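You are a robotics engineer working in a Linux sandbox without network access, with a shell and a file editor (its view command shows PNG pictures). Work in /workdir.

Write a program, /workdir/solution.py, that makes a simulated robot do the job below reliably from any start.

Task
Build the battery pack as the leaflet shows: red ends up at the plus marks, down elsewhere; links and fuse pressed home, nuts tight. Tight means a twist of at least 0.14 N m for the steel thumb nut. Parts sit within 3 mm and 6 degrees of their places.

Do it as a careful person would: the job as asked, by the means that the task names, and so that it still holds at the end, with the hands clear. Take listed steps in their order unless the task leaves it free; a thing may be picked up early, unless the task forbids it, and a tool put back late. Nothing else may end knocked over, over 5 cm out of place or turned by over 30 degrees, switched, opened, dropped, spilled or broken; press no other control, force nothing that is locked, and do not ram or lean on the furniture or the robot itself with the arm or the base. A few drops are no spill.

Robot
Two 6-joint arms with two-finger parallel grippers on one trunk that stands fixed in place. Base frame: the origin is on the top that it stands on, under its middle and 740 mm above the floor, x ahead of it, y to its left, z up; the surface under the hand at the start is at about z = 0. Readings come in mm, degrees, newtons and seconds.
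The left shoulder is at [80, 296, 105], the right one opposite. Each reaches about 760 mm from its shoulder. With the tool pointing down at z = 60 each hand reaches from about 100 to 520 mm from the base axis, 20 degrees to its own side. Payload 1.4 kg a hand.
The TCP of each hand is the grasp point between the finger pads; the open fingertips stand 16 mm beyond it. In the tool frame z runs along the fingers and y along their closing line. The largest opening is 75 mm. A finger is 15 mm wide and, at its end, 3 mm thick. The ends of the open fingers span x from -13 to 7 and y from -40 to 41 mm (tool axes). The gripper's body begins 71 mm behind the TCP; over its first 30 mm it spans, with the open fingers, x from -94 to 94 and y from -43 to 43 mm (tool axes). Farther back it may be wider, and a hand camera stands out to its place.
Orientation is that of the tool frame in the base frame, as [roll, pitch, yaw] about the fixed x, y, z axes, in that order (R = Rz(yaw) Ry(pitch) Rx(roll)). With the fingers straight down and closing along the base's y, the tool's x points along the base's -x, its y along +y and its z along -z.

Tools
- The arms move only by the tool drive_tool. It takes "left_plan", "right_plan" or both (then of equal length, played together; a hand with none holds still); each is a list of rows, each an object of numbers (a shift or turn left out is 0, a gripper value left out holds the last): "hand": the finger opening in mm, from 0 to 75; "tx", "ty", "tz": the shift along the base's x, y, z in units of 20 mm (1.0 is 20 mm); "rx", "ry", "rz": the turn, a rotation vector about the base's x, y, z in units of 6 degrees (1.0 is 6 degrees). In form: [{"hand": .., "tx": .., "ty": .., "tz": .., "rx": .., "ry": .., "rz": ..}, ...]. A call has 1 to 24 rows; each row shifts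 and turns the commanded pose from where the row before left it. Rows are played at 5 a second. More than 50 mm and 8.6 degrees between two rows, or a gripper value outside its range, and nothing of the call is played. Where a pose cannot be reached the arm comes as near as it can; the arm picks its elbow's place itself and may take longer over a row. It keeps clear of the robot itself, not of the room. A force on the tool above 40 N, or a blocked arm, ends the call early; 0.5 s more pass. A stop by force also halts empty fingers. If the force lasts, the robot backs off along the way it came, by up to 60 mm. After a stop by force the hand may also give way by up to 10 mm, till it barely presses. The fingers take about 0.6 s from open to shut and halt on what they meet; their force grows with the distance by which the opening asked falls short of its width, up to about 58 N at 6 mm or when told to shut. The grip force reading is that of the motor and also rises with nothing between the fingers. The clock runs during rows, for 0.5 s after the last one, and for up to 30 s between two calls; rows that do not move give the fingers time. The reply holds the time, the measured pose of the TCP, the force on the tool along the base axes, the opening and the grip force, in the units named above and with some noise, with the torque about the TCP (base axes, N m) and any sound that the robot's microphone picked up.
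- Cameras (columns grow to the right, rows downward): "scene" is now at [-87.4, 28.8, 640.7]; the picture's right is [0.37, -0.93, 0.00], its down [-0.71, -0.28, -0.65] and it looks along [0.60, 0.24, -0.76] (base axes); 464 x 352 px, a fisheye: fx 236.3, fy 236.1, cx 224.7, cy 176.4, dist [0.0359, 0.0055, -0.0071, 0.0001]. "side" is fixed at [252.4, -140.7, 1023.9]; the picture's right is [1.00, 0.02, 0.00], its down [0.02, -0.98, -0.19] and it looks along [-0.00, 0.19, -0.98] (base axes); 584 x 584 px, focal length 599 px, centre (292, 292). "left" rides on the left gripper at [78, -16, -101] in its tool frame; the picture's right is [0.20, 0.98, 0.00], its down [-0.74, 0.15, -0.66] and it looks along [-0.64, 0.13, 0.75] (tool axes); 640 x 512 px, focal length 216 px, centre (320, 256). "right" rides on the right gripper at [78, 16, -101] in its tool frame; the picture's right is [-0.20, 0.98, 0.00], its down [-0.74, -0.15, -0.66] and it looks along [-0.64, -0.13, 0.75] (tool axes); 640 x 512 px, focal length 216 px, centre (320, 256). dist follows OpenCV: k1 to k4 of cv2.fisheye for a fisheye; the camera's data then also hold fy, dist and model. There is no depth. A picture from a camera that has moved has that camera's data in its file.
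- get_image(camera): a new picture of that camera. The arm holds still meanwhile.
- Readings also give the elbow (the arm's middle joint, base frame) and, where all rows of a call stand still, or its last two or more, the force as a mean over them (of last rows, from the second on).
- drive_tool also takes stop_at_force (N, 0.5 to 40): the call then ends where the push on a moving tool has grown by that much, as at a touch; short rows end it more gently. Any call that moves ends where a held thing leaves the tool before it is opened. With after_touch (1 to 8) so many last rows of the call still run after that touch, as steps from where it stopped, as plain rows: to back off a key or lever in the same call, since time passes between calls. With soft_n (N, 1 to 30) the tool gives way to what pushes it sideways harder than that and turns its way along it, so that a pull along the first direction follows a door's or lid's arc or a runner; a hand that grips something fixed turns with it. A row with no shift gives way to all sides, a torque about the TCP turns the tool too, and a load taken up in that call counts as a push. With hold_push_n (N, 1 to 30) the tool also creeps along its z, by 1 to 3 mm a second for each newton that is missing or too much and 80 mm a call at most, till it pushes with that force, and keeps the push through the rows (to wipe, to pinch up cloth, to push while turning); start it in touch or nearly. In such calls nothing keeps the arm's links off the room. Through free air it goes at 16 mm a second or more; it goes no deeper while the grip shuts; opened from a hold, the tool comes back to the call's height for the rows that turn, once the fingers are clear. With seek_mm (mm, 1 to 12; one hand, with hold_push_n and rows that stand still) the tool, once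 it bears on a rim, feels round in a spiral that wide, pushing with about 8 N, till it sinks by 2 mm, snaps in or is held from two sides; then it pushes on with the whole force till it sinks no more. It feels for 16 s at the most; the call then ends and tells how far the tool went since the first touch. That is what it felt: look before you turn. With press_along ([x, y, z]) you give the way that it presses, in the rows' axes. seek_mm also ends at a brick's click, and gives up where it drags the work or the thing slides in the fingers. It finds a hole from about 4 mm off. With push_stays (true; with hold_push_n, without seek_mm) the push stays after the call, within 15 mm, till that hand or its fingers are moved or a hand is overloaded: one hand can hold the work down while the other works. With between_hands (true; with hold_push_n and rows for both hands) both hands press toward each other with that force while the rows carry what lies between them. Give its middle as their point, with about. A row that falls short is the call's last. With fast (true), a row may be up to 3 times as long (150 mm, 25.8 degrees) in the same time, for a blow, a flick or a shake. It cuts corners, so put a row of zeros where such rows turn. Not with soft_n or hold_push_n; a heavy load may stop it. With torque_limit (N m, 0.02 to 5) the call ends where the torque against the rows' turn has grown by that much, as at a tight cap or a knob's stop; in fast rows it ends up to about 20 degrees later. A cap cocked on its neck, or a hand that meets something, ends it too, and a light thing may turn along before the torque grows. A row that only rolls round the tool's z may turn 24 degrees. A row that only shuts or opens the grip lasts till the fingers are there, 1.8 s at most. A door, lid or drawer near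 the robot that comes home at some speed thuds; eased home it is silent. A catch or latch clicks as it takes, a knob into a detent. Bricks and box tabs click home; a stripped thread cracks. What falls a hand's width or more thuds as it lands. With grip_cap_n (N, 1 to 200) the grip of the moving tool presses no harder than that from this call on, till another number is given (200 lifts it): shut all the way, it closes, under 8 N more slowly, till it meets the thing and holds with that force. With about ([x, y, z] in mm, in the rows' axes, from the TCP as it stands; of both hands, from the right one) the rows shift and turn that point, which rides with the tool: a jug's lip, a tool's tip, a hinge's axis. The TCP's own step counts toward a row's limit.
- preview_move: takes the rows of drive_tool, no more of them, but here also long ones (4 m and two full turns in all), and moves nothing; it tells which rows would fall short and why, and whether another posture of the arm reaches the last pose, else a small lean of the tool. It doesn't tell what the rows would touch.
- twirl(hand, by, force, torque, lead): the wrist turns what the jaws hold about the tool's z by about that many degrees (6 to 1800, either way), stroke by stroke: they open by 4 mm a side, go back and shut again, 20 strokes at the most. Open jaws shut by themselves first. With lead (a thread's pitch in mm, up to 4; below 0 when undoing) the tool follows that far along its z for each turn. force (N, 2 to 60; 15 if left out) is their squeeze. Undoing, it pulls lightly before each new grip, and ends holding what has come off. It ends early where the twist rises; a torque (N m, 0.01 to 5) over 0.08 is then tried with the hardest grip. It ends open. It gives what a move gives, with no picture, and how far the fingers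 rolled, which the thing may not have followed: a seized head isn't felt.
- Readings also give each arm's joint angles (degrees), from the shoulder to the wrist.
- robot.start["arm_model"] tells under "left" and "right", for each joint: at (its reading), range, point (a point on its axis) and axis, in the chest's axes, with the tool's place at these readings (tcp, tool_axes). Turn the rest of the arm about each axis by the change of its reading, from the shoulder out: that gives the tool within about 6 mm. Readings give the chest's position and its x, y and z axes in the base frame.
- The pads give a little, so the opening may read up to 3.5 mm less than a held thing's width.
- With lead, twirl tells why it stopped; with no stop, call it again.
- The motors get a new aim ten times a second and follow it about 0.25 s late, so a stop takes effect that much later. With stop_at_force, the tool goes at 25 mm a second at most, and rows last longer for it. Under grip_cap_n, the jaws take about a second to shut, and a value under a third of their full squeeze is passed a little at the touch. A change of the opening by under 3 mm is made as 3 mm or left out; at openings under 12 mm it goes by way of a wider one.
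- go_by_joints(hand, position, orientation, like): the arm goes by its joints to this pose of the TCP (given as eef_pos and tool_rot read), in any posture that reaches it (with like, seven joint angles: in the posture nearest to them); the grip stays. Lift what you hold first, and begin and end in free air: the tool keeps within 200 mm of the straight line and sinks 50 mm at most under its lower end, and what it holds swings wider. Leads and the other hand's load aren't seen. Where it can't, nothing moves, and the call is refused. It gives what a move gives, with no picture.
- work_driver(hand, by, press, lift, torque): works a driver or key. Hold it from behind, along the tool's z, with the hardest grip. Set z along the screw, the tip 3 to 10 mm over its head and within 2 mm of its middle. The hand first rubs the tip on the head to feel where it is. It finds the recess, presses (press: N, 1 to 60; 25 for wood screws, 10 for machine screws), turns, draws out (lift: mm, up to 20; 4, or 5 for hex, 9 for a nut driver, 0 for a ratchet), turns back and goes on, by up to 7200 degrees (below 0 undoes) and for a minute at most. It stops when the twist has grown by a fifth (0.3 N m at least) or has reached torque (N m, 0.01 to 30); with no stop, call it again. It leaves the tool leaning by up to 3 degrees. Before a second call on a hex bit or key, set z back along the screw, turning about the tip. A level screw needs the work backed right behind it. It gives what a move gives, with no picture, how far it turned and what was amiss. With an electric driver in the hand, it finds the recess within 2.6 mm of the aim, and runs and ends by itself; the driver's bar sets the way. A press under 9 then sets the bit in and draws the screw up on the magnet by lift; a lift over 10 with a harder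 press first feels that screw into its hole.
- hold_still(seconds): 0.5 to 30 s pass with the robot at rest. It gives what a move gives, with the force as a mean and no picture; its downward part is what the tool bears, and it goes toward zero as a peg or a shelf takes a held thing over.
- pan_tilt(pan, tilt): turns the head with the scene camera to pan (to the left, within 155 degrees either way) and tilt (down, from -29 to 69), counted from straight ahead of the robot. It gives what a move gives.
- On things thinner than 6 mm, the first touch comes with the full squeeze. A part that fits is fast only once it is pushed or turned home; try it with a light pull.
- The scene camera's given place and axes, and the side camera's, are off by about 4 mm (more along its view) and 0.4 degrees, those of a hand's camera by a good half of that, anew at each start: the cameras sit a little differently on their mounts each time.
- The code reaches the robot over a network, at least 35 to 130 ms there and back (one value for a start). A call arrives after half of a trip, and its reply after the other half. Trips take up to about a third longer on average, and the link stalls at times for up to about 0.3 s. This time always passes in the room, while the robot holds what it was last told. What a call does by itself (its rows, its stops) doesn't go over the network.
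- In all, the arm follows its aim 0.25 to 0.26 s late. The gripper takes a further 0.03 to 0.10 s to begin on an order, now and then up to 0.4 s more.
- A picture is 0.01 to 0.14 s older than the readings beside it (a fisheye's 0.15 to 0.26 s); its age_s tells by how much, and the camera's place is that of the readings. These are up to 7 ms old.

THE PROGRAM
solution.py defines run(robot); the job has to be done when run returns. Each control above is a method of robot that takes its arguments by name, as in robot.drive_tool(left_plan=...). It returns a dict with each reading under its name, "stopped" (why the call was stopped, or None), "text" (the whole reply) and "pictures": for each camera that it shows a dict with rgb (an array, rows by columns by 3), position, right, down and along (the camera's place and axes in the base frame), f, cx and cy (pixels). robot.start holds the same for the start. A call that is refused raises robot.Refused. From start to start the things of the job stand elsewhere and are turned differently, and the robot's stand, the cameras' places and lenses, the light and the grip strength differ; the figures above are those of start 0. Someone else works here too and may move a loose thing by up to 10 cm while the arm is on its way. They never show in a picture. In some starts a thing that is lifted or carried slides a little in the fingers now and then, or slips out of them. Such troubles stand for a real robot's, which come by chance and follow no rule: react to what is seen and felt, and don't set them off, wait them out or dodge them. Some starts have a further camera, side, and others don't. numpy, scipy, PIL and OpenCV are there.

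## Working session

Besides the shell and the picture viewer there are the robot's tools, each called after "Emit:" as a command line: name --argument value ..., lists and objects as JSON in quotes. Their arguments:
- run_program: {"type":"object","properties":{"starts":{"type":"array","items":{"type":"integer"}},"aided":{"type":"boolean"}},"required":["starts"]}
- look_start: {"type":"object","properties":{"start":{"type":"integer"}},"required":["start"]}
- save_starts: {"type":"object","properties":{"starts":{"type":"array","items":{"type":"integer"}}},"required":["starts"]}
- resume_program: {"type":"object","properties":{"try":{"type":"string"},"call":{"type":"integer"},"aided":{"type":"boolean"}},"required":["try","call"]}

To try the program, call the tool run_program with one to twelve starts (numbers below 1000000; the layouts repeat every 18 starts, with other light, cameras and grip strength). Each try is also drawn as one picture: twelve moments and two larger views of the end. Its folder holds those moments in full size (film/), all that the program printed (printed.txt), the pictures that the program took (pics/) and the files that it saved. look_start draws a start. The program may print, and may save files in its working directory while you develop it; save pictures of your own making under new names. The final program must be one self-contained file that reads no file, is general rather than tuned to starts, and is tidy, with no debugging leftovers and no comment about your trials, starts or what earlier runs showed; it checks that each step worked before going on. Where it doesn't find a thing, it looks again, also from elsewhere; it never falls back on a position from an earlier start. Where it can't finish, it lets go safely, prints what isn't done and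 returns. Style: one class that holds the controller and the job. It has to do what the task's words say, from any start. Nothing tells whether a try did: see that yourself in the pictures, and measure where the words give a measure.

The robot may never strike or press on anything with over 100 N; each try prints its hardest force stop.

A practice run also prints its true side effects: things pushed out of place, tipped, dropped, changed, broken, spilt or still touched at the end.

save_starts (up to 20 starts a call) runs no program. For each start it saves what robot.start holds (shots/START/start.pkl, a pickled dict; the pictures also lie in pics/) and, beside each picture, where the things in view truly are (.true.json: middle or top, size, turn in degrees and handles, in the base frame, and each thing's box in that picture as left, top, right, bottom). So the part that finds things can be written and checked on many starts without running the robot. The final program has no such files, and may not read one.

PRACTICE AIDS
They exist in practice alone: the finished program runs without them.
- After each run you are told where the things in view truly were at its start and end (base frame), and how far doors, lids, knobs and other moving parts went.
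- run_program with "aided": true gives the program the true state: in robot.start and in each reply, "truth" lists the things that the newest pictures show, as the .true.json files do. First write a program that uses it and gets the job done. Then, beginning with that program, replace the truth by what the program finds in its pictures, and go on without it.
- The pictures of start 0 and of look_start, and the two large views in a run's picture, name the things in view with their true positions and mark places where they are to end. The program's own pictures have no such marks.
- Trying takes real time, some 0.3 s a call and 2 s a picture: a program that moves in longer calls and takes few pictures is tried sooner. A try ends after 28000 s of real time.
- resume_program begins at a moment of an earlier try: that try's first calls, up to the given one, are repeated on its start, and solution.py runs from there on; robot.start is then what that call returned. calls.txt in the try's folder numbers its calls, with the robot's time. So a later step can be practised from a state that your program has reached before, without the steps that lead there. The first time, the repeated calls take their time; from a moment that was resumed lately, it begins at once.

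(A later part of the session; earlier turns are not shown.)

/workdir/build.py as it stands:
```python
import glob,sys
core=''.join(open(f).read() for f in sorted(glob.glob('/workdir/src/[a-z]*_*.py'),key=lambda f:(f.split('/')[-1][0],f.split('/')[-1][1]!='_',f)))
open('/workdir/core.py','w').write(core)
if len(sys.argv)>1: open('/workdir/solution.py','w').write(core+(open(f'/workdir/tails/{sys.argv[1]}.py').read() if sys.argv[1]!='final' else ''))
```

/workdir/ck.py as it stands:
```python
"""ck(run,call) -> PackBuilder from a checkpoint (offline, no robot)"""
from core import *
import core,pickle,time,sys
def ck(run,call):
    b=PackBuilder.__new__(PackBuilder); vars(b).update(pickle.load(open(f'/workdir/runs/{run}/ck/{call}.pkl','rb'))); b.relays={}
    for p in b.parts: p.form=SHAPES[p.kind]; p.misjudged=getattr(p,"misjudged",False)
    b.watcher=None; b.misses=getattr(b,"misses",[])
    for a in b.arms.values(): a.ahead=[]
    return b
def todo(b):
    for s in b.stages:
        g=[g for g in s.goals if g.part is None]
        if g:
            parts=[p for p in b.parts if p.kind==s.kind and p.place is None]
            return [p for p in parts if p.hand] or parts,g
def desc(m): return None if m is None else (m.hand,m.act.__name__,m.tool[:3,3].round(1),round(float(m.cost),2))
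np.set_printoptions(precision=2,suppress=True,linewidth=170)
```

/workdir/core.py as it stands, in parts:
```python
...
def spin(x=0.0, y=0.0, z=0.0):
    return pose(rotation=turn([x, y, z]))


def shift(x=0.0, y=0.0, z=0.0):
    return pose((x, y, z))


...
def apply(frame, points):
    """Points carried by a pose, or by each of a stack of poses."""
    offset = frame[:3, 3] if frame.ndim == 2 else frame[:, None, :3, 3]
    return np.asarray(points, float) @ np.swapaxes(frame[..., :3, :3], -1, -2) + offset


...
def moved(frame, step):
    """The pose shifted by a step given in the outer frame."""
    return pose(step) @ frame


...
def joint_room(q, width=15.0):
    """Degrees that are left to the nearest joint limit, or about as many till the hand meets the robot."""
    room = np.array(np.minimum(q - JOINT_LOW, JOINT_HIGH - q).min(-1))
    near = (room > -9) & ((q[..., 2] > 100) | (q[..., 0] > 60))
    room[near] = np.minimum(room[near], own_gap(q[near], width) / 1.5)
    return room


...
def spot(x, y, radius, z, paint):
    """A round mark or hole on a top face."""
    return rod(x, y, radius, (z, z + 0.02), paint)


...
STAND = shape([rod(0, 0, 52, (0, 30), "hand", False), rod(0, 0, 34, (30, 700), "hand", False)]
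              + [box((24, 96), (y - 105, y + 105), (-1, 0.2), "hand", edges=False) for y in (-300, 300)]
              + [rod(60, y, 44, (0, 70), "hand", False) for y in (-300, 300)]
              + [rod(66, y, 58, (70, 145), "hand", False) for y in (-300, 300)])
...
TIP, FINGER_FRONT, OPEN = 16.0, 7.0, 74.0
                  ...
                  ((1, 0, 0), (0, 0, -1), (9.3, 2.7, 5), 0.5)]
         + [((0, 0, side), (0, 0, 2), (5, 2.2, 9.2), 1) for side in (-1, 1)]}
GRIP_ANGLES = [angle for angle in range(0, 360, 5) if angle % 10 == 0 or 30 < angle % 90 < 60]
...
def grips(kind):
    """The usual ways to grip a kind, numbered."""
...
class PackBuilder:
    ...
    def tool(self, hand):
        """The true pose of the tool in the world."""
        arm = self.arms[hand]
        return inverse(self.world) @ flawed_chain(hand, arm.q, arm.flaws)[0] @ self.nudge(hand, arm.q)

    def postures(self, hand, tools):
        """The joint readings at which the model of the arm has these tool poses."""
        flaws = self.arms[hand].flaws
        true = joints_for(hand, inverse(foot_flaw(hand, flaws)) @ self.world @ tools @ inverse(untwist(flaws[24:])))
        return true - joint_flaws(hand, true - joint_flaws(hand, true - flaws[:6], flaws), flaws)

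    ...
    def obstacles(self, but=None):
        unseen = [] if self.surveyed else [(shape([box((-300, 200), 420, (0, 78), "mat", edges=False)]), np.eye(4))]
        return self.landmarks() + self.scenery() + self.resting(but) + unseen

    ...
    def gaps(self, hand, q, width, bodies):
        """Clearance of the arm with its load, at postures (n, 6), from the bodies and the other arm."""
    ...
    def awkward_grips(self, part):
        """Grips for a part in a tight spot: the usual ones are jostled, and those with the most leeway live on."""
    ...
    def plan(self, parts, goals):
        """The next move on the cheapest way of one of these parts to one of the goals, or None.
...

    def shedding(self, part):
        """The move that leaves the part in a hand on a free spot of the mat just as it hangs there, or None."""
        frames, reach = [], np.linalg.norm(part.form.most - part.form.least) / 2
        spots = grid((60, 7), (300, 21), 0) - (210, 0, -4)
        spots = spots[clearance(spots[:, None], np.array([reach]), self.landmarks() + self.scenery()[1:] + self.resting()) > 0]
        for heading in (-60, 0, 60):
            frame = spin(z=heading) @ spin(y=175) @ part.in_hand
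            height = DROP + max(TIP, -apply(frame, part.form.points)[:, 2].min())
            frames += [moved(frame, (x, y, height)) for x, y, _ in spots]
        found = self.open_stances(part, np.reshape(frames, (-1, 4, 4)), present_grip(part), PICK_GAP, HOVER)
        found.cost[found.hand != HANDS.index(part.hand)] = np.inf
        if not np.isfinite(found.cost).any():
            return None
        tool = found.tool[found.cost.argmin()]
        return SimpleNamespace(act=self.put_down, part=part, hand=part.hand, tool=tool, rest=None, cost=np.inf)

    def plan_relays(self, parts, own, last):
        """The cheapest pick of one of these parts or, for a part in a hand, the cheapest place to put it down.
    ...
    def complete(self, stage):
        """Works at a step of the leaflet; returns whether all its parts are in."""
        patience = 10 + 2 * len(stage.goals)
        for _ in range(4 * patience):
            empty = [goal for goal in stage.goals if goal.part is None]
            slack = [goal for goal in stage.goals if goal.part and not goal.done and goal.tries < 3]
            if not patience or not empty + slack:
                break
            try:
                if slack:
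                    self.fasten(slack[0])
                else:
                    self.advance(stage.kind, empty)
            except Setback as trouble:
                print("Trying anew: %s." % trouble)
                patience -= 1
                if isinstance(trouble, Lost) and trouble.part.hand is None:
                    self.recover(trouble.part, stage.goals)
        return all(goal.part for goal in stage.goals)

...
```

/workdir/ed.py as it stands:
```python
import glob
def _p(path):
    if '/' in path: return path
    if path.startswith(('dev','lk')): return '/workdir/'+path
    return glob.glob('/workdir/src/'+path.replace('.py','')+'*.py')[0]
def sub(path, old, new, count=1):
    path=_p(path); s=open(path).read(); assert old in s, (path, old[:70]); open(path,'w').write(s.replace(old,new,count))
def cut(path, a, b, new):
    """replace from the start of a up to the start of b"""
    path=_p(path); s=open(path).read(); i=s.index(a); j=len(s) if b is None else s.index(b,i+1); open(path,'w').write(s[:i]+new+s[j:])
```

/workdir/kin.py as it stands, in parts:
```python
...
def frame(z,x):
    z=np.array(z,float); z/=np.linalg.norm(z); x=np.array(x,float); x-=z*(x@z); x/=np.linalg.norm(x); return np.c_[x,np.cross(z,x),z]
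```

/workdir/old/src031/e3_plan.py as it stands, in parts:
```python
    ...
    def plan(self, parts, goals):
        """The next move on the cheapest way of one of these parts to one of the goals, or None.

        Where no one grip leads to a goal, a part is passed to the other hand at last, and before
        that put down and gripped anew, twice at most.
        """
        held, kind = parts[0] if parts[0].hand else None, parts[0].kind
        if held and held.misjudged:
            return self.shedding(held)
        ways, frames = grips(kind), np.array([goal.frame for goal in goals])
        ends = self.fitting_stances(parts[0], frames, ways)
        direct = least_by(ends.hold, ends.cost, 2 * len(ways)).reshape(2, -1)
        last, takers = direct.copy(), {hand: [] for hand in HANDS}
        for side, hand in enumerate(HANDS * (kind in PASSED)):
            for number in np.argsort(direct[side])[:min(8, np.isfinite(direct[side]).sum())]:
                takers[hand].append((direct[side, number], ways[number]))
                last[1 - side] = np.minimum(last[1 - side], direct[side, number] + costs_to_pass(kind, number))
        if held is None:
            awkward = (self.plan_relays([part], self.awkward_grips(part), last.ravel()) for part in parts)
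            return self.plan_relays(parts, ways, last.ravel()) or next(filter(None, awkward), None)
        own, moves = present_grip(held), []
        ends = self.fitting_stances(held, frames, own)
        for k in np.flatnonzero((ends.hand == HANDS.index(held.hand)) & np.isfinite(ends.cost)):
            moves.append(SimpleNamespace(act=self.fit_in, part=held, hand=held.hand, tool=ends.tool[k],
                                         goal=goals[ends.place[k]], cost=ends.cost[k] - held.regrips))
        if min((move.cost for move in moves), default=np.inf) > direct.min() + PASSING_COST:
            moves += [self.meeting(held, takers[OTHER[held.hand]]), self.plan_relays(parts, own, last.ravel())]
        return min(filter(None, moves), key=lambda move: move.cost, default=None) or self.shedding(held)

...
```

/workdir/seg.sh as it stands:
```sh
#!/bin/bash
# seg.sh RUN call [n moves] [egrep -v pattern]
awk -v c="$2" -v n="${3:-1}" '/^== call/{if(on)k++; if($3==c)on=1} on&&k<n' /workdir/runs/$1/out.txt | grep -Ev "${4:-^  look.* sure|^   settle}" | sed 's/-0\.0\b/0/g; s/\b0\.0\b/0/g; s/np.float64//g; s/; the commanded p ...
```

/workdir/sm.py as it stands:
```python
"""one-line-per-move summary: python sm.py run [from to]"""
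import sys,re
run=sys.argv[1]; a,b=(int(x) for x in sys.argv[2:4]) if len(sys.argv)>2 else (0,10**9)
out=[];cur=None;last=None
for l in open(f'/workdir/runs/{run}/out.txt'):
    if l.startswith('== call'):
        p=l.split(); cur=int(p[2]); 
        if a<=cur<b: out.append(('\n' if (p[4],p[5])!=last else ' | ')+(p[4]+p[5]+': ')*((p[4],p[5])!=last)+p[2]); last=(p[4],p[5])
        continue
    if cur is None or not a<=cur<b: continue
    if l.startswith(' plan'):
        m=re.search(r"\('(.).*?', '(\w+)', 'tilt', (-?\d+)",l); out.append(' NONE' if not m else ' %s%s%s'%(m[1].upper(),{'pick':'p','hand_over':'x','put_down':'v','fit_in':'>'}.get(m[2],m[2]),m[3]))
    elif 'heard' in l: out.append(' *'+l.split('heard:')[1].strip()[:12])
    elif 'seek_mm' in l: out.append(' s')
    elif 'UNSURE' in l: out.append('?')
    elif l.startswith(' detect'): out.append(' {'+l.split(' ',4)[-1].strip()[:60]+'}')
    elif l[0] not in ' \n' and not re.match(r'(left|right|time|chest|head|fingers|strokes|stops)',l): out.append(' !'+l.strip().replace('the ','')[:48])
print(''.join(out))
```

Emit:
run_program --starts '[115,97,79,61,110]' --aided true

```text
start 115: the program ran to its end; ended at 741 s after 368 calls; force stops 1, the hardest at 42 N; side effects: pack fuse is still touched; picture: runs/033_start115/film.png
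truly, at the start (base frame, mm): light blue lithium cell middle [286.0, 180.0, 33.0], turned -74.0 degrees; light blue lithium cell middle [266.0, 10.0, 43.0], turned 2.0 degrees; light blue lithium cell middle [172.0, 28.0, 43.0], turned -132.0 degrees; light blue lithium cell middle [222.0, 15.0, 43.0], turned -90.0 degrees; light blue lithium cell middle [308.0, 117.0, 43.0], turned -90.0 degrees; light blue lithium cell middle [400.0, 120.0, 43.0], turned 99.0 degrees; light blue lithium cell middle [396.0, 35.0, 43.0], turned -169.0 degrees; light blue lithium cell middle [310.0, 39.0, 43.0], turned -10.0 degrees; white cell holder middle [203.0, -110.0, 22.0], turned -90.0 degrees; black spacer middle [417.0, -310.0, 7.0], turned -151.0 degrees; black spacer middle [426.0, -125.0, 7.0], turned 38.0 degrees; protection board middle [375.0, -110.0, 25.0], turned -90.0 degrees; orange link middle [333.0, -353.0, 17.0], turned 22.0 degrees; orange link middle [238.0, -303.0, 17.0], turned -95.0 degrees; orange link middle [271.0, -429.0, 7.0], turned 168.0 degrees; steel thumb nut middle [284.0, -222.0, 17.0], turned 102.0 degrees
truly, at the end (base frame, mm): light blue lithium cell middle [286.0, 180.0, 33.0], turned -74.0 degrees; light blue lithium cell middle [266.0, 10.0, 43.0], turned 2.0 degrees; light blue lithium cell middle [172.0, 28.0, 43.0], turned -132.0 degrees; light blue lithium cell middle [222.0, 15.0, 43.0], turned -90.0 degrees; light blue lithium cell middle [308.0, 117.0, 43.0], turned -90.0 degrees; light blue lithium cell middle [400.0, 120.0, 43.0], turned 99.0 degrees; light blue lithium cell middle [396.0, 35.0, 43.0], turned -169.0 degrees; light blue lithium cell middle [310.0, 39.0, 43.0], turned -10.0 degrees; white cell holder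 middle [203.0, -110.0, 22.0], turned -90.0 degrees; black spacer middle [417.0, -310.0, 7.0], turned -151.0 degrees; black spacer middle [426.0, -125.0, 7.0], turned 38.0 degrees; protection board middle [375.0, -110.0, 25.0], turned -90.0 degrees; orange link middle [333.0, -353.0, 17.0], turned 22.0 degrees; orange link middle [238.0, -303.0, 17.0], turned -95.0 degrees; orange link middle [271.0, -429.0, 7.0], turned 168.0 degrees; orange link middle [178.0, -400.0, 7.0], turned -86.0 degrees
calls 368 pics 145 sim 741 cpu 106 wait 507

start 97: the program ran to its end; ended at 185 s after 91 calls; force stops 0; side effects: pack fuse is still touched; picture: runs/033_start97/film.png
truly, at the start (base frame, mm): light blue lithium cell middle [286.0, 180.0, 33.0], turned -74.0 degrees; light blue lithium cell middle [266.0, 10.0, 43.0], turned 2.0 degrees; light blue lithium cell middle [172.0, 28.0, 43.0], turned -132.0 degrees; light blue lithium cell middle [222.0, 15.0, 43.0], turned -90.0 degrees; light blue lithium cell middle [308.0, 117.0, 43.0], turned -90.0 degrees; light blue lithium cell middle [400.0, 120.0, 43.0], turned 99.0 degrees; light blue lithium cell middle [396.0, 35.0, 43.0], turned -169.0 degrees; light blue lithium cell middle [310.0, 39.0, 43.0], turned -10.0 degrees; white cell holder middle [203.0, -110.0, 22.0], turned -90.0 degrees; black spacer middle [417.0, -310.0, 7.0], turned -151.0 degrees; black spacer middle [426.0, -125.0, 7.0], turned 38.0 degrees; protection board middle [375.0, -110.0, 25.0], turned -90.0 degrees; orange link middle [333.0, -353.0, 17.0], turned 22.0 degrees; orange link middle [238.0, -303.0, 17.0], turned -95.0 degrees; orange link middle [271.0, -429.0, 7.0], turned 168.0 degrees; steel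 thumb nut middle [284.0, -222.0, 17.0], turned 102.0 degrees
truly, at the end (base frame, mm): light blue lithium cell middle [286.0, 180.0, 33.0], turned -74.0 degrees; light blue lithium cell middle [266.0, 10.0, 43.0], turned 2.0 degrees; light blue lithium cell middle [172.0, 28.0, 43.0], turned -132.0 degrees; light blue lithium cell middle [222.0, 15.0, 43.0], turned -90.0 degrees; light blue lithium cell middle [308.0, 117.0, 43.0], turned -90.0 degrees; light blue lithium cell middle [400.0, 120.0, 43.0], turned 99.0 degrees; light blue lithium cell middle [396.0, 35.0, 43.0], turned -169.0 degrees; light blue lithium cell middle [310.0, 39.0, 43.0], turned -10.0 degrees; white cell holder middle [203.0, -110.0, 22.0], turned -90.0 degrees; black spacer middle [417.0, -310.0, 7.0], turned -151.0 degrees; black spacer middle [426.0, -125.0, 7.0], turned 38.0 degrees; protection board middle [375.0, -110.0, 25.0], turned -90.0 degrees; orange link middle [333.0, -353.0, 17.0], turned 22.0 degrees; orange link middle [238.0, -303.0, 17.0], turned -95.0 degrees; orange link middle [271.0, -429.0, 7.0], turned 168.0 degrees; orange link middle [178.0, -400.0, 7.0], turned -86.0 degrees
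calls 91 pics 32 sim 185 cpu 40 wait 117

start 79: the program ran to its end; ended at 2082 s after 916 calls; force stops 0; side effects: none; picture: runs/033_start79/film.png
truly, at the start (base frame, mm): light blue lithium cell middle [286.0, 180.0, 33.0], turned -74.0 degrees; light blue lithium cell middle [266.0, 10.0, 43.0], turned 2.0 degrees; light blue lithium cell middle [172.0, 28.0, 43.0], turned -132.0 degrees; light blue lithium cell middle [222.0, 15.0, 43.0], turned -90.0 degrees; light blue lithium cell middle [308.0, 117.0, 43.0], turned -90.0 degrees; light blue lithium cell middle [400.0, 120.0, 43.0], turned 99.0 degrees; light blue lithium cell middle [396.0, 35.0, 43.0], turned -169.0 degrees; light blue lithium cell middle [310.0, 39.0, 43.0], turned -10.0 degrees; white cell holder middle [203.0, -110.0, 22.0], turned -90.0 degrees; black spacer middle [417.0, -310.0, 7.0], turned -151.0 degrees; black spacer middle [426.0, -125.0, 7.0], turned 38.0 degrees; protection board middle [375.0, -110.0, 25.0], turned -90.0 degrees; orange link middle [333.0, -353.0, 17.0], turned 22.0 degrees; orange link middle [238.0, -303.0, 17.0], turned -95.0 degrees; orange link middle [271.0, -429.0, 7.0], turned 168.0 degrees; steel thumb nut middle [284.0, -222.0, 17.0], turned 102.0 degrees
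truly, at the end (base frame, mm): light blue lithium cell middle [286.0, 180.0, 33.0], turned -74.0 degrees; light blue lithium cell middle [266.0, 10.0, 43.0], turned 2.0 degrees; light blue lithium cell middle [172.0, 28.0, 43.0], turned -132.0 degrees; light blue lithium cell middle [222.0, 15.0, 43.0], turned -90.0 degrees; light blue lithium cell middle [308.0, 117.0, 43.0], turned -90.0 degrees; light blue lithium cell middle [400.0, 120.0, 43.0], turned 99.0 degrees; light blue lithium cell middle [396.0, 35.0, 43.0], turned -169.0 degrees; light blue lithium cell middle [310.0, 39.0, 43.0], turned -10.0 degrees; white cell holder middle [203.0, -110.0, 22.0], turned -90.0 degrees; black spacer middle [417.0, -310.0, 7.0], turned -151.0 degrees; black spacer middle [426.0, -125.0, 7.0], turned 38.0 degrees; protection board middle [375.0, -110.0, 25.0], turned -90.0 degrees; orange link middle [333.0, -353.0, 17.0], turned 22.0 degrees; orange link middle [238.0, -303.0, 17.0], turned -95.0 degrees; orange link middle [271.0, -429.0, 7.0], turned 168.0 degrees; orange link middle [178.0, -400.0, 7.0], turned -86.0 degrees
calls 916 pics 374 sim 2082 cpu 242 wait 1343

start 61: the program ran to its end; ended at 2148 s after 998 calls; force stops 0; side effects: none; picture: runs/033_start61/film.png
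truly, at the start (base frame, mm): light blue lithium cell middle [286.0, 180.0, 33.0], turned -74.0 degrees; light blue lithium cell middle [266.0, 10.0, 43.0], turned 2.0 degrees; light blue lithium cell middle [172.0, 28.0, 43.0], turned -132.0 degrees; light blue lithium cell middle [222.0, 15.0, 43.0], turned -90.0 degrees; light blue lithium cell middle [308.0, 117.0, 43.0], turned -90.0 degrees; light blue lithium cell middle [400.0, 120.0, 43.0], turned 99.0 degrees; light blue lithium cell middle [396.0, 35.0, 43.0], turned -169.0 degrees; light blue lithium cell middle [310.0, 39.0, 43.0], turned -10.0 degrees; white cell holder middle [203.0, -110.0, 22.0], turned -90.0 degrees; black spacer middle [417.0, -310.0, 7.0], turned -151.0 degrees; black spacer middle [426.0, -125.0, 7.0], turned 38.0 degrees; protection board middle [375.0, -110.0, 25.0], turned -90.0 degrees; orange link middle [333.0, -353.0, 17.0], turned 22.0 degrees; orange link middle [238.0, -303.0, 17.0], turned -95.0 degrees; orange link middle [271.0, -429.0, 7.0], turned 168.0 degrees; orange link middle [178.0, -400.0, 7.0], turned -86.0 degrees
truly, at the end (base frame, mm): light blue lithium cell middle [286.0, 180.0, 33.0], turned -74.0 degrees; light blue lithium cell middle [266.0, 10.0, 43.0], turned 2.0 degrees; light blue lithium cell middle [172.0, 28.0, 43.0], turned -132.0 degrees; light blue lithium cell middle [222.0, 15.0, 43.0], turned -90.0 degrees; light blue lithium cell middle [308.0, 117.0, 43.0], turned -90.0 degrees; light blue lithium cell middle [400.0, 120.0, 43.0], turned 99.0 degrees; light blue lithium cell middle [396.0, 35.0, 43.0], turned -169.0 degrees; light blue lithium cell middle [310.0, 39.0, 43.0], turned -10.0 degrees; white cell holder middle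 [203.0, -110.0, 22.0], turned -90.0 degrees; black spacer middle [417.0, -310.0, 7.0], turned -151.0 degrees; black spacer middle [426.0, -125.0, 7.0], turned 38.0 degrees; protection board middle [375.0, -110.0, 25.0], turned -90.0 degrees; orange link middle [333.0, -353.0, 17.0], turned 22.0 degrees; orange link middle [238.0, -303.0, 17.0], turned -95.0 degrees; orange link middle [271.0, -429.0, 7.0], turned 168.0 degrees; orange link middle [178.0, -400.0, 7.0], turned -86.0 degrees
calls 998 pics 396 sim 2148 cpu 223 wait 1397

start 110: the program ran to its end; ended at 213 s after 91 calls; force stops 0; side effects: none; picture: runs/033_start110/film.png
truly, at the start (base frame, mm): light blue lithium cell middle [157.0, 216.0, 33.0], turned -172.0 degrees; light blue lithium cell middle [324.0, 229.0, 33.0], turned -121.0 degrees; light blue lithium cell middle [168.0, 168.0, 43.0], turned 29.0 degrees; light blue lithium cell middle [174.0, 82.0, 43.0], turned 89.0 degrees; light blue lithium cell middle [431.0, 139.0, 33.0], turned -92.0 degrees; light blue lithium cell middle [321.0, 72.0, 43.0], turned 80.0 degrees; light blue lithium cell middle [388.0, 151.0, 43.0], turned 17.0 degrees; light blue lithium cell middle [428.0, 102.0, 33.0], turned -71.0 degrees; white cell holder middle [203.0, -60.0, 22.0], turned -90.0 degrees; black spacer middle [433.0, -19.0, 7.0], turned -38.0 degrees; black spacer middle [366.0, 50.0, 17.0], turned -167.0 degrees; protection board middle [375.0, -60.0, 25.0], turned -90.0 degrees; orange link middle [66.0, -164.0, 7.0], turned 28.0 degrees; orange link middle [334.0, -383.0, 7.0], turned 177.0 degrees; orange link middle [239.0, -188.0, 17.0], turned -24.0 degrees; orange link middle [152.0, -365.0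, 7.0], turned 112.0 degrees
truly, at the end (base frame, mm): light blue lithium cell middle [157.0, 216.0, 33.0], turned -172.0 degrees; light blue lithium cell middle [324.0, 229.0, 33.0], turned -121.0 degrees; light blue lithium cell middle [168.0, 168.0, 43.0], turned 29.0 degrees; light blue lithium cell middle [174.0, 82.0, 43.0], turned 89.0 degrees; light blue lithium cell middle [431.0, 139.0, 33.0], turned -92.0 degrees; light blue lithium cell middle [321.0, 72.0, 43.0], turned 80.0 degrees; light blue lithium cell middle [388.0, 151.0, 43.0], turned 17.0 degrees; light blue lithium cell middle [428.0, 102.0, 33.0], turned -71.0 degrees; white cell holder middle [203.0, -60.0, 22.0], turned -90.0 degrees; black spacer middle [433.0, -19.0, 7.0], turned -38.0 degrees; black spacer middle [366.0, 50.0, 17.0], turned -167.0 degrees; protection board middle [375.0, -60.0, 25.0], turned -90.0 degrees; orange link middle [66.0, -164.0, 7.0], turned 28.0 degrees; orange link middle [334.0, -383.0, 7.0], turned 177.0 degrees; orange link middle [239.0, -188.0, 17.0], turned -24.0 degrees; orange link middle [152.0, -365.0, 7.0], turned 112.0 degrees
CRASH form)),m and m.way)
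  File "solution.py", line 2089, in dragging
    points, bodies = apply(part.frame, part.form.points[::len(part.form.points) // 60]), self.obstacles(part)
                                       ~~~~~~~~~~~~~~~~^^^^^^^^^^^^^^^^^^^^^^^^^^^^^^^
ValueError: slice step cannot be zero

calls 91 pics 33 sim 213 cpu 41 wait 130
```

```bash
cd /workdir; for s in 115 97 79 61; do python sm.py 033_start$s | tail -1 | sed 's/Trying anew: //g; s/fuse had to be dragged out of its spot/D/g' | cut -c1-1100; done; W=200 ./seg.sh 033_start79 $(grep -B1 -m1 "'drag'" runs/033_start79/out.txt | head -1 | awk '{print $3}') 1 XXX | head -24; grep -n -B6 -A3 -i "force" runs/033_start115/out.txt | cut -c1-220 | head -30
```

```text
fuse1: 56 NONE !no way to handle fuse. {2s fu[-137 -156 8]0.75t} | 62 Rdrag-5 !fuse had to be dragged out of its s {1s fu[-148 -154 3]0.73} {2s fu[-148 -154 3]0.63} {2s fu[-148 -154 3]0.62} | 145 Rp-9 !right hand missed fuse. {1s fu[-151 -160 3]0.71} {2s fu[-151 -160 3]0.61}? {2s fu[-151 -160 3]0.61} | 230 Rp-12 !right hand missed fuse. {2s fu[-150 -159 3]0.57} {3s fu[-150 -159 3]0.55} {2s fu[-150 -159 3]0.50} | 315 Rp-16 | 328 Rv-16 | 337 Lp10 | 353 Lx-46 | 368 R>20
fuse1: 57 Rp-5 !right hand missed fuse. {2s fu[-141 -150 7]0.63t} | 74 Rp-17 | 91 R>-20
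fuse1: 51 NONE !no way to handle fuse. {2s fu[-137 -156 8]0.79t} | 59 Rdrag-5 !fuse had to be dragged out of its s {2s fu[-141 -155 3]0.63} {2s fu[-141 -155 3]0.66}? {2s fu[-141 -155 3]0.66} | 143 Rdrag-5 !fuse had to be dragged out of its s {1s fu[-141 -154 3]0.64} {2s fu[-141 -154 3]0.63}? {2s fu[-141 -154 3]0.66} | 229 Rp-7 !right hand missed fuse. {2s fu[-142 -159 3]0.55} {3s fu[-142 -159 3]0.55}? {2s fu[-142 -159 3]0.51} | 312 NONE !no way to handle fuse. {2s fu[-142 -159 3]0.53} {2s fu[-142 -159 3]0.50}?? {3s fu[-142 -159 3]0.51} | 387 NONE !no way to handle fuse. {2s fu[-142 -159 3]0.56} {2s fu[-142 -159 3]0.56}???? {2s fu[-142 -159 3]0.54} | 464 NONE !no way to handle fuse. {1s fu[-142 -159 3]0.55} {2s fu[-142 -159 3]0.53} {2s fu[-142 -159 3]0.53} | 541 NONE !no way to handle fuse. {1s fu[-142 -159 3]0.55} {2s fu[-142 -159 3]0.54} {2s fu[-142 -159 3]0.51} | 617 NONE !no way to handle fuse. {2s fu[-142 -159 3]0.54} {2s fu[-142 -159 3]0.50}? {2s fu[-142 -159 3]0.50} | 694 NONE !no way to handle fuse. {1s fu[-142 -159 3]0.55} {2s fu[-142 -159 3]0.54}? {2s fu[-142 -159 3]0.51} | 
fuse1: 51 NONE !no way to handle fuse. {1s fu[-137 -156 8]0.75t} | 58 Rdrag-5 !fuse had to be dragged out of its s {2s fu[-140 -155 3]0.66} {2s fu[-140 -155 3]0.64} {3s fu[-140 -155 3]0.64} | 143 Rdrag-5 !fuse had to be dragged out of its s {2s fu[-140 -155 3]0.64} {3s fu[-140 -155 3]0.61} {2s fu[-140 -155 3]0.56} | 228 Rdrag-5 !fuse had to be dragged out of its s {2s fu[-140 -155 3]0.54} {3s fu[-140 -154 1]0.46t}? {2s fu[-140 -155 3]0.50} | 311 Rdrag-5 !fuse had to be dragged out of its s {2s fu[-140 -155 3]0.56} {2s fu[-140 -155 3]0.53}? {3s fu[-140 -155 3]0.53} | 394 Rdrag-5 !fuse had to be dragged out of its s {2s fu[-140 -155 3]0.56} {2s fu[-140 -155 3]0.52} {3s fu[-140 -155 3]0.48} | 474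 Rdrag-5 !fuse had to be dragged out of its s {1s fu[-140 -154 3]0.57} {1s fu[-140 -154 1]0.58t}? {4s fu[-140 -154 3]0.53} | 560 Rdrag-5 !fuse had to be dragged out of its s {2s fu[-140 -154 3]0.53} {2s fu[-140 -154 3]0.52} {2s fu[-140 -154 3]0.52} | 648 Rdrag-5 !fuse had to be dragged out of its s {1s fu[-140 -154 3]0.51} {2s fu[-140 -154 2]0.53t} {2s fu[-140 -154 3]0.50} | 740 Rdrag-5 !fuse ha
== call 59 t=148 fuse 1 cpu 38 MB 333
plan 2.0s ('right', 'drag', 'tilt', -5, '[-135.7 -154.9 27.4]', 'cost inf', False)
look 25 r sure 0.84/223 [-0.4 0 0 0 0 -0.2] tcp [-134.8 -157.2 59.4]
settle 1 [0.9 -2.3 0] -> [-0.6 0.3 0.1] 0.1deg
look 26 r sure 0.86/222 [-0.5 -0.4 0 0 0 0.1] tcp [-136.1 -155.2 59.5]
settle 1 [-0.4 -0.3 18.1] -> [-0.7 0.1 0] 0.2deg
look 27 r sure 0.87/196 [-0.2 0.1 -0.1 0 0.1 0] tcp [-136.1 -154.8 41.6]
settle 1 [-0.5 0.1 10.2] -> [-0.2 -0.4 0.2] 0.3deg
drive 67 {'hold_push_n': 2} None 4.7s went [-19.1 52.2 -11.4] F [1.3 -0.6 1.0] w0.0 g41
Trying anew: the fuse had to be dragged out of its spot.
look 28 r sure 0.89/202 [0.6 1.1 0.3 -0.1 0.1 -0.2] tcp [-118.8 -140.5 43.6]
[73 drive_tool] right hand out of reach, approached as far as the arm can: row 3 (row 3: the arm would meet the robot's body; short by 9.0 mm and 3.0 degrees)
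look 29 r sure 0.89/119 [0.2 -0.3 -0.7 0.1 0 -0.1] tcp [-166.1 -75.3 55.1]
look 30 r sure 0.81/395 [-0.1 1.0 0.1 -0.1 0.2 -0.2] tcp [-123.8 -115.8 91.4]
standing 3 WRONG fuse e0.04/44 o0.00 BAD [0 0 -0.1] 0.0deg 
detect 3 views 2s fu[-141 -155 3]0.63
look 31 l sure 0.83/560 [-0.3 -1.8 -0.4 0.2 -0.1 -0.2] tcp [-109.2 -52.2 153.5]
look 32 r sure 0.91/306 [0.1 -0.3 -0.2 0 0.1 0] tcp [-70.8 -241.1 116.6]
look 33 r sure 0.90/584 [0.4 0.2 0.1 0 0.1 0] tcp [-50.0 -90.4 125.5]
look 34 r sure 0.88/541 [-0.1 -0.4 0.2 -0.1 0 0.1] tcp [-77.1 -86.6 109.2]
look 35 r sure 0.88/562 [-0.5 0.2 0.1 -0.1 0 0] tcp [-84.3 -34.6 109.1]
look 36 r sure 0.86/345 [0 0.1 0.2 0 0 0] tcp [-170.0 -28.0 150.7]
look 37 r sure 0.90/99 [0 0.6 -0.3 0 -0.1 -0.2] tcp [-248.1 -71.7 108.2]
look 38 r sure 0.83/466 [1.0 -0.6 0.2 0.1 0.3 -0.1] tcp [-52.8 -52.2 118.0]
62-  look 60 r sure 0.80/174 [0.4 0.4 0.1 0.1 -0.0 -0.1] tcp [-150.2 -147.6 31.4]
63-   sight fuse OK e0.65/74 o0.84 moved [-0.1 0.2 -0.0] 0.1deg 
64-   settle 2 [-0.6 1.0 13.3] -> [-0.1 -0.2 -0.5] 0.3deg
65-  look 61 r sure 0.79/142 [-0.6 -0.9 -0.5 -0.0 0.1 -0.1] tcp [-149.4 -149.9 18.2]
66-   sight fuse OK e0.55/70 o0.56 moved [-0.0 -0.4 0.0] 0.2deg 
67-   settle 1 [0.2 -0.9 0.1] -> [-0.2 0.0 0.5] 0.4deg
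68:   [156 drive_tool] stopped in row 1 (right hand): the force on the tool passed its limit at 42 N (the readings are from after the stop); the commanded pose is now the measured one
69-   drive 156 {} 0.0 0.9s went [-0.2 0.9 2.2] F [-1.7 -0.2 -0.7] w9.7 g0
70-   drive 157 {} 27.4 0.9s went [0.5 -0.1 -0.8] F [-0.2 1.2 1.0] w27.6 g0
71-Trying anew: the right hand missed the fuse.
```

```bash
cd /workdir && grep -B4 "missed the" runs/03[0-3]_*/out.txt runs/02[5-8]_*/out.txt | grep -E "drive.* 0.0 |missed" | sed 's/runs.//; s/.out.txt//; s/_start/:/' | cut -c1-130 | tail -50; grep "hold_push_n': 2}" runs/033_start61/out.txt | head -4
```

```text
030:102-   drive 1339 {} 0.0 1.3s went [0.8 -0.6 -0.3] F [3.4 -0.9 0.1] w0.0 g46
030:102:Trying anew: the right hand missed the fuse.
030:74-   drive 835 {} 0.0 1.5s went [-0.6 0.1 -0.2] F [0.6 1.2 -0.4] w31.9 g57
030:74:Trying anew: the right hand missed the link.
030:74-   drive 853 {} 0.0 1.0s went [-0.1 0.2 0.8] F [1.7 3.2 -0.4] w31.9 g57
030:74:Trying anew: the right hand missed the link.
030:76-   drive 858 {} 0.0 0.9s went [-0.0 -0.3 -0.4] F [0.5 -0.2 -0.9] w0.0 g41
030:76:Trying anew: the right hand missed the spacer.
032:115-   drive 1530 {} 0.0 1.3s went [-0.6 -0.1 -0.0] F [0.1 0.0 0.8] w0.0 g42
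032:115:Trying anew: the right hand missed the fuse.
033:115-   drive 156 {} 0.0 0.9s went [-0.2 0.9 2.2] F [-1.7 -0.2 -0.7] w9.7 g0
033:115:Trying anew: the right hand missed the fuse.
033:115-   drive 239 {} 0.0 1.2s went [-1.4 1.7 2.3] F [2.4 -0.8 11.5] w0.0 g36
033:115:Trying anew: the right hand missed the fuse.
033:79-   drive 237 {} 0.0 1.4s went [-0.1 -0.1 0.1] F [0.6 -0.1 5.2] w10.8 g54
033:79:Trying anew: the right hand missed the fuse.
033:97-   drive 65 {} 0.0 1.2s went [-1.9 0.5 0.3] F [0.3 -0.1 -0.4] w4.2 g54
033:97:Trying anew: the right hand missed the fuse.
025:56-   drive 864 {} 0.0 0.9s went [0.6 3.1 1.3] F [1.7 1.7 4.5] w0.0 g45
025:56:Trying anew: the right hand missed the spacer.
025:56-   drive 1321 {} 0.0 1.2s went [0.6 0.2 0.0] F [-2.9 0.3 -0.7] w0.0 g39
025:56-   drive 1322 {} 27.4 1.0s went [-0.3 -0.1 -0.3] F [0.1 0.0 0.9] w26.9 g0
025:56:Trying anew: the right hand missed the fuse.
025:58-   drive 909 {} 0.0 1.0s went [-0.0 -0.2 0.0] F [-0.5 -0.6 0.6] w0.0 g42
025:58:Trying anew: the right hand missed the nut.
025:61-   drive 1220 {} 0.0 1.4s went [0.5 -0.6 -0.8] F [0.6 0.1 0.7] w0.0 g41
025:61:Trying anew: the right hand missed the fuse.
025:62-   drive 1437 {} 0.0 1.0s went [0.8 0.4 0.8] F [0.0 -0.2 -0.5] w0.0 g42
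025:62:Trying anew: the right hand missed the fuse.
025:66-   drive 913 {} 0.0 1.3s went [-0.5 -0.5 -0.1] F [0.2 0.5 2.2] w0.0 g46
025:66-   drive 914 {} 28.0 1.0s went [0.0 0.3 -0.7] F [-3.1 0.0 1.0] w28.2 g0
025:66:Trying anew: the right hand missed the nut.
027:71-   drive 935 {} 0.0 1.0s went [-2.7 -4.3 -2.4] F [0.4 0.2 -0.6] w0.0 g45
027:71:Trying anew: the right hand missed the spacer.
027:71-   drive 1387 {} 0.0 1.3s went [2.3 7.8 2.8] F [-3.1 3.4 5.8] w0.0 g44
027:71:Trying anew: the left hand missed the spacer.
027:71-   drive 1418 {} 0.0 1.1s went [-4.9 -5.1 -2.7] F [-9.9 -4.1 26.2] w0.0 g44
027:71:Trying anew: the right hand missed the spacer.
027:71-   drive 1457 {} 0.0 1.5s went [-4.4 3.7 -0.9] F [-5.2 5.4 10.3] w0.0 g44
027:71:Trying anew: the left hand missed the spacer.
   drive 69 {'hold_push_n': 2} None 4.7s went [-18.3 49.2 -11.5] F [0.4 -1.2 1.3] w0.0 g41
   drive 151 {'hold_push_n': 2} None 4.6s went [-9.1 54.2 -10.2] F [1.2 -1.1 0.6] w0.0 g38
   drive 237 {'hold_push_n': 2} None 4.7s went [-18.5 49.0 -9.0] F [1.6 -0.7 0.4] w0.0 g41
   drive 483 {'hold_push_n': 2} None 4.6s went [-17.7 49.6 -9.7] F [0.0 -1.3 0.4] w0.0 g39
```

```bash
cd /workdir && cp old/src031/{d_grips,e3_plan,e4_handle}.py src/ && cat > /tmp/x.py <<'E'
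import sys; sys.path.insert(0,'/workdir')
from ed import *
sub('e3_','''            awkward = (self.plan_relays([part], self.awkward_grips(part), last.ravel()) for part in parts)
            return self.plan_relays(parts, ways, last.ravel()) or next(filter(None, awkward), None)
''','''            return next(filter(None, self.picks(parts, last.ravel())), None)
''')
sub('e3_','''    def shedding(self, part):''','''    def picks(self, parts, last):
        """Picks, or None each: by usual grips, by awkward ones, and such as only get a part out of its spot."""
        yield self.plan_relays(parts, grips(parts[0].kind), last)
        for part, onward in [(part, last) for part in parts] + [(part, np.zeros_like(last)) for part in parts if part.rechecked]:
            yield self.plan_relays([part], self.awkward_grips(part), onward)

    def shedding(self, part):''')
sub('d_','''         + [((0, 0, side), (0, 0, 2), (5, 2.2, 9.2), 1) for side in (-1, 1)]}''','''         + [((0, 0, side), (x, 0, 2), (half, 2.2, 9.2), cost) for side in (-1, 1) for x, half, cost in ((0, 5, 1), (6, 3, 5))]}''')
E
python /tmp/x.py; python build.py drag; cat > /tmp/a.py <<'E'
import sys; sys.path.insert(0,'/workdir')
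from ck import *
print(len(grips('fuse')))
for r,c in [('031_start115',1365),('031_start115',1371),('031_start115',1515),('031_start115',1590),('032_start115',1609),('032_start115',1683),('032_start115',2211),('033_start79',312),('033_start79',143),('033_start61',143),('033_start115',230)]:
    b=ck(r,c); parts,g=todo(b); parts[0].rechecked=True; t=time.time(); m=b.plan(parts,g); print(c,parts[0].frame[:3,0],desc(m),m and (m.grip.hold[1],m.grip.off.round(0),round(m.grip.cost,1),m.tool[:3,2],m.tool[:3,1],apply(m.tool,(0,0,16))[2].round(1)),round(time.time()-t))
E
python /tmp/a.py| sed 's/np.float64//g; s/array//g'
```

```text
200
1365 [-0.76  0.26 -0.59] ('right', 'pick', ([-130.5, -155.7,   26.2]), 18.02) ((6, 0, 2), ([-7.,  1., -1., 10.,  0., 21.]), (8.3), ([-0., -0., -1.]), ([ 0.54,  0.84, -0.  ]), (10.2)) 6
1371 [-0.88  0.19 -0.43] ('right', 'pick', ([-131.8, -154.7,   25.4]), 5.49) ((6, 0, 2), ([-3.,  2., -3.,  5.,  5.,  5.]), (8.3), ([-0.4 ,  0.11, -0.91]), ([0.2 , 0.98, 0.03]), (10.8)) 4
1515 [-0.88  0.2  -0.42] ('right', 'pick', ([-135.1, -154.5,   23.7]), 6.11) ((6, 0, 2), ([-1.,  2., -1.,  8.,  5.,  6.]), (7.9), ([-0.41,  0.1 , -0.91]), ([0.18, 0.98, 0.02]), (9.2)) 4
1590 [-0.88  0.19 -0.43] None None 4
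1609 [-0.99  0.15 -0.  ] None None 4
1683 [-0.99  0.15 -0.  ] None None 4
2211 [-0.99  0.17 -0.  ] ('right', 'pick', ([-147.6, -150.4,   18.2]), 7.42) ((6, 0, 2), ([ 3.,  2., -1.,  8.,  2., 14.]), (9.3), ([-0.07, -0.11, -0.99]), ([ 0.4 ,  0.91, -0.13]), (2.3)) 4
312 [-0.99  0.11 -0.  ] ('right', 'pick', ([-147.8, -153.3,   18.6]), 19.02) ((6, 0, 2), ([ 1.,  2., -1.,  3., -4., 12.]), (8.1), ([-0.12, -0.05, -0.99]), ([ 0.3 ,  0.95, -0.09]), (2.7)) 3
143 [-0.99  0.12  0.  ] ('right', 'pick', ([-148.3, -149.7,   17.6]), 17.32) ((6, 0, 2), ([ 2.,  1.,  1.,  2., -3., 11.]), (7.8), ([-0.14, -0.03, -0.99]), ([ 0.29,  0.95, -0.07]), (1.8)) 3
143 [-1.    0.01  0.  ] None None 4
230 [-0.91  0.41 -0.  ] ('right', 'pick', ([-147.6, -154.7,   18.5]), 15.16) ((0, 0, 2), ([-1.,  2., -1.,  9.,  1., -2.]), (4.1), ([-0.08, -0.14, -0.99]), ([ 0.37,  0.92, -0.16]), (2.7)) 4
```

```bash
cd /workdir && cat > /tmp/b.py <<'E'
import sys; sys.path.insert(0,'/workdir')
from ck import *
b=ck('032_start115',1609); parts,g=todo(b); p=parts[0]
obs=b.obstacles(p); no=[o for o in obs if o[0] is not STAND]; st=[o for o in obs if o[0] is STAND]
P=[(yaw,lean,sk) for yaw in range(-90,10,5) for lean in range(170,215,5) for sk in (-20,-10,0,10,20)]
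T0=np.array([spin(z=y)@spin(y=l)@spin(x=s)@shift(z=-TIP) for y,l,s in P])
for at in [(-137,-172,3),(-140,-172,3),(-143,-172,3),(-146,-172,3),(-143,-180,3),(-143,-190,3),(-143,-150,3),(-150,-120,3)]:
    T=moved(T0,at); q=b.postures('right',T); r=joint_room(q); g1=b.gaps('right',q,0,no); g2=b.gaps('right',q,0,st)
    ok=(r>4)&(g1>1); k=np.argmax(np.where(ok,g2,-99)); print(at,ok.sum(),(ok&(g2>1)).sum(),P[k],r[k].round(),g1[k].round(1),g2[k].round(1))
E
python /tmp/b.py
```

```text
(-137, -172, 3) 4 2 (-80, 170, 10) 6.0 1.1 1.3
(-140, -172, 3) 49 22 (-85, 185, 20) 16.0 1.4 16.0
(-143, -172, 3) 127 73 (-90, 200, 20) 11.0 1.3 16.0
(-146, -172, 3) 150 100 (-85, 200, 20) 15.0 1.3 16.0
(-143, -180, 3) 121 77 (-90, 195, 20) 13.0 1.6 16.0
(-143, -190, 3) 119 80 (-90, 190, 20) 15.0 1.9 16.0
(-143, -150, 3) 142 92 (-80, 175, 20) 6.0 2.0 16.0
(-150, -120, 3) 307 192 (-75, 185, 20) 6.0 2.2 16.0
```

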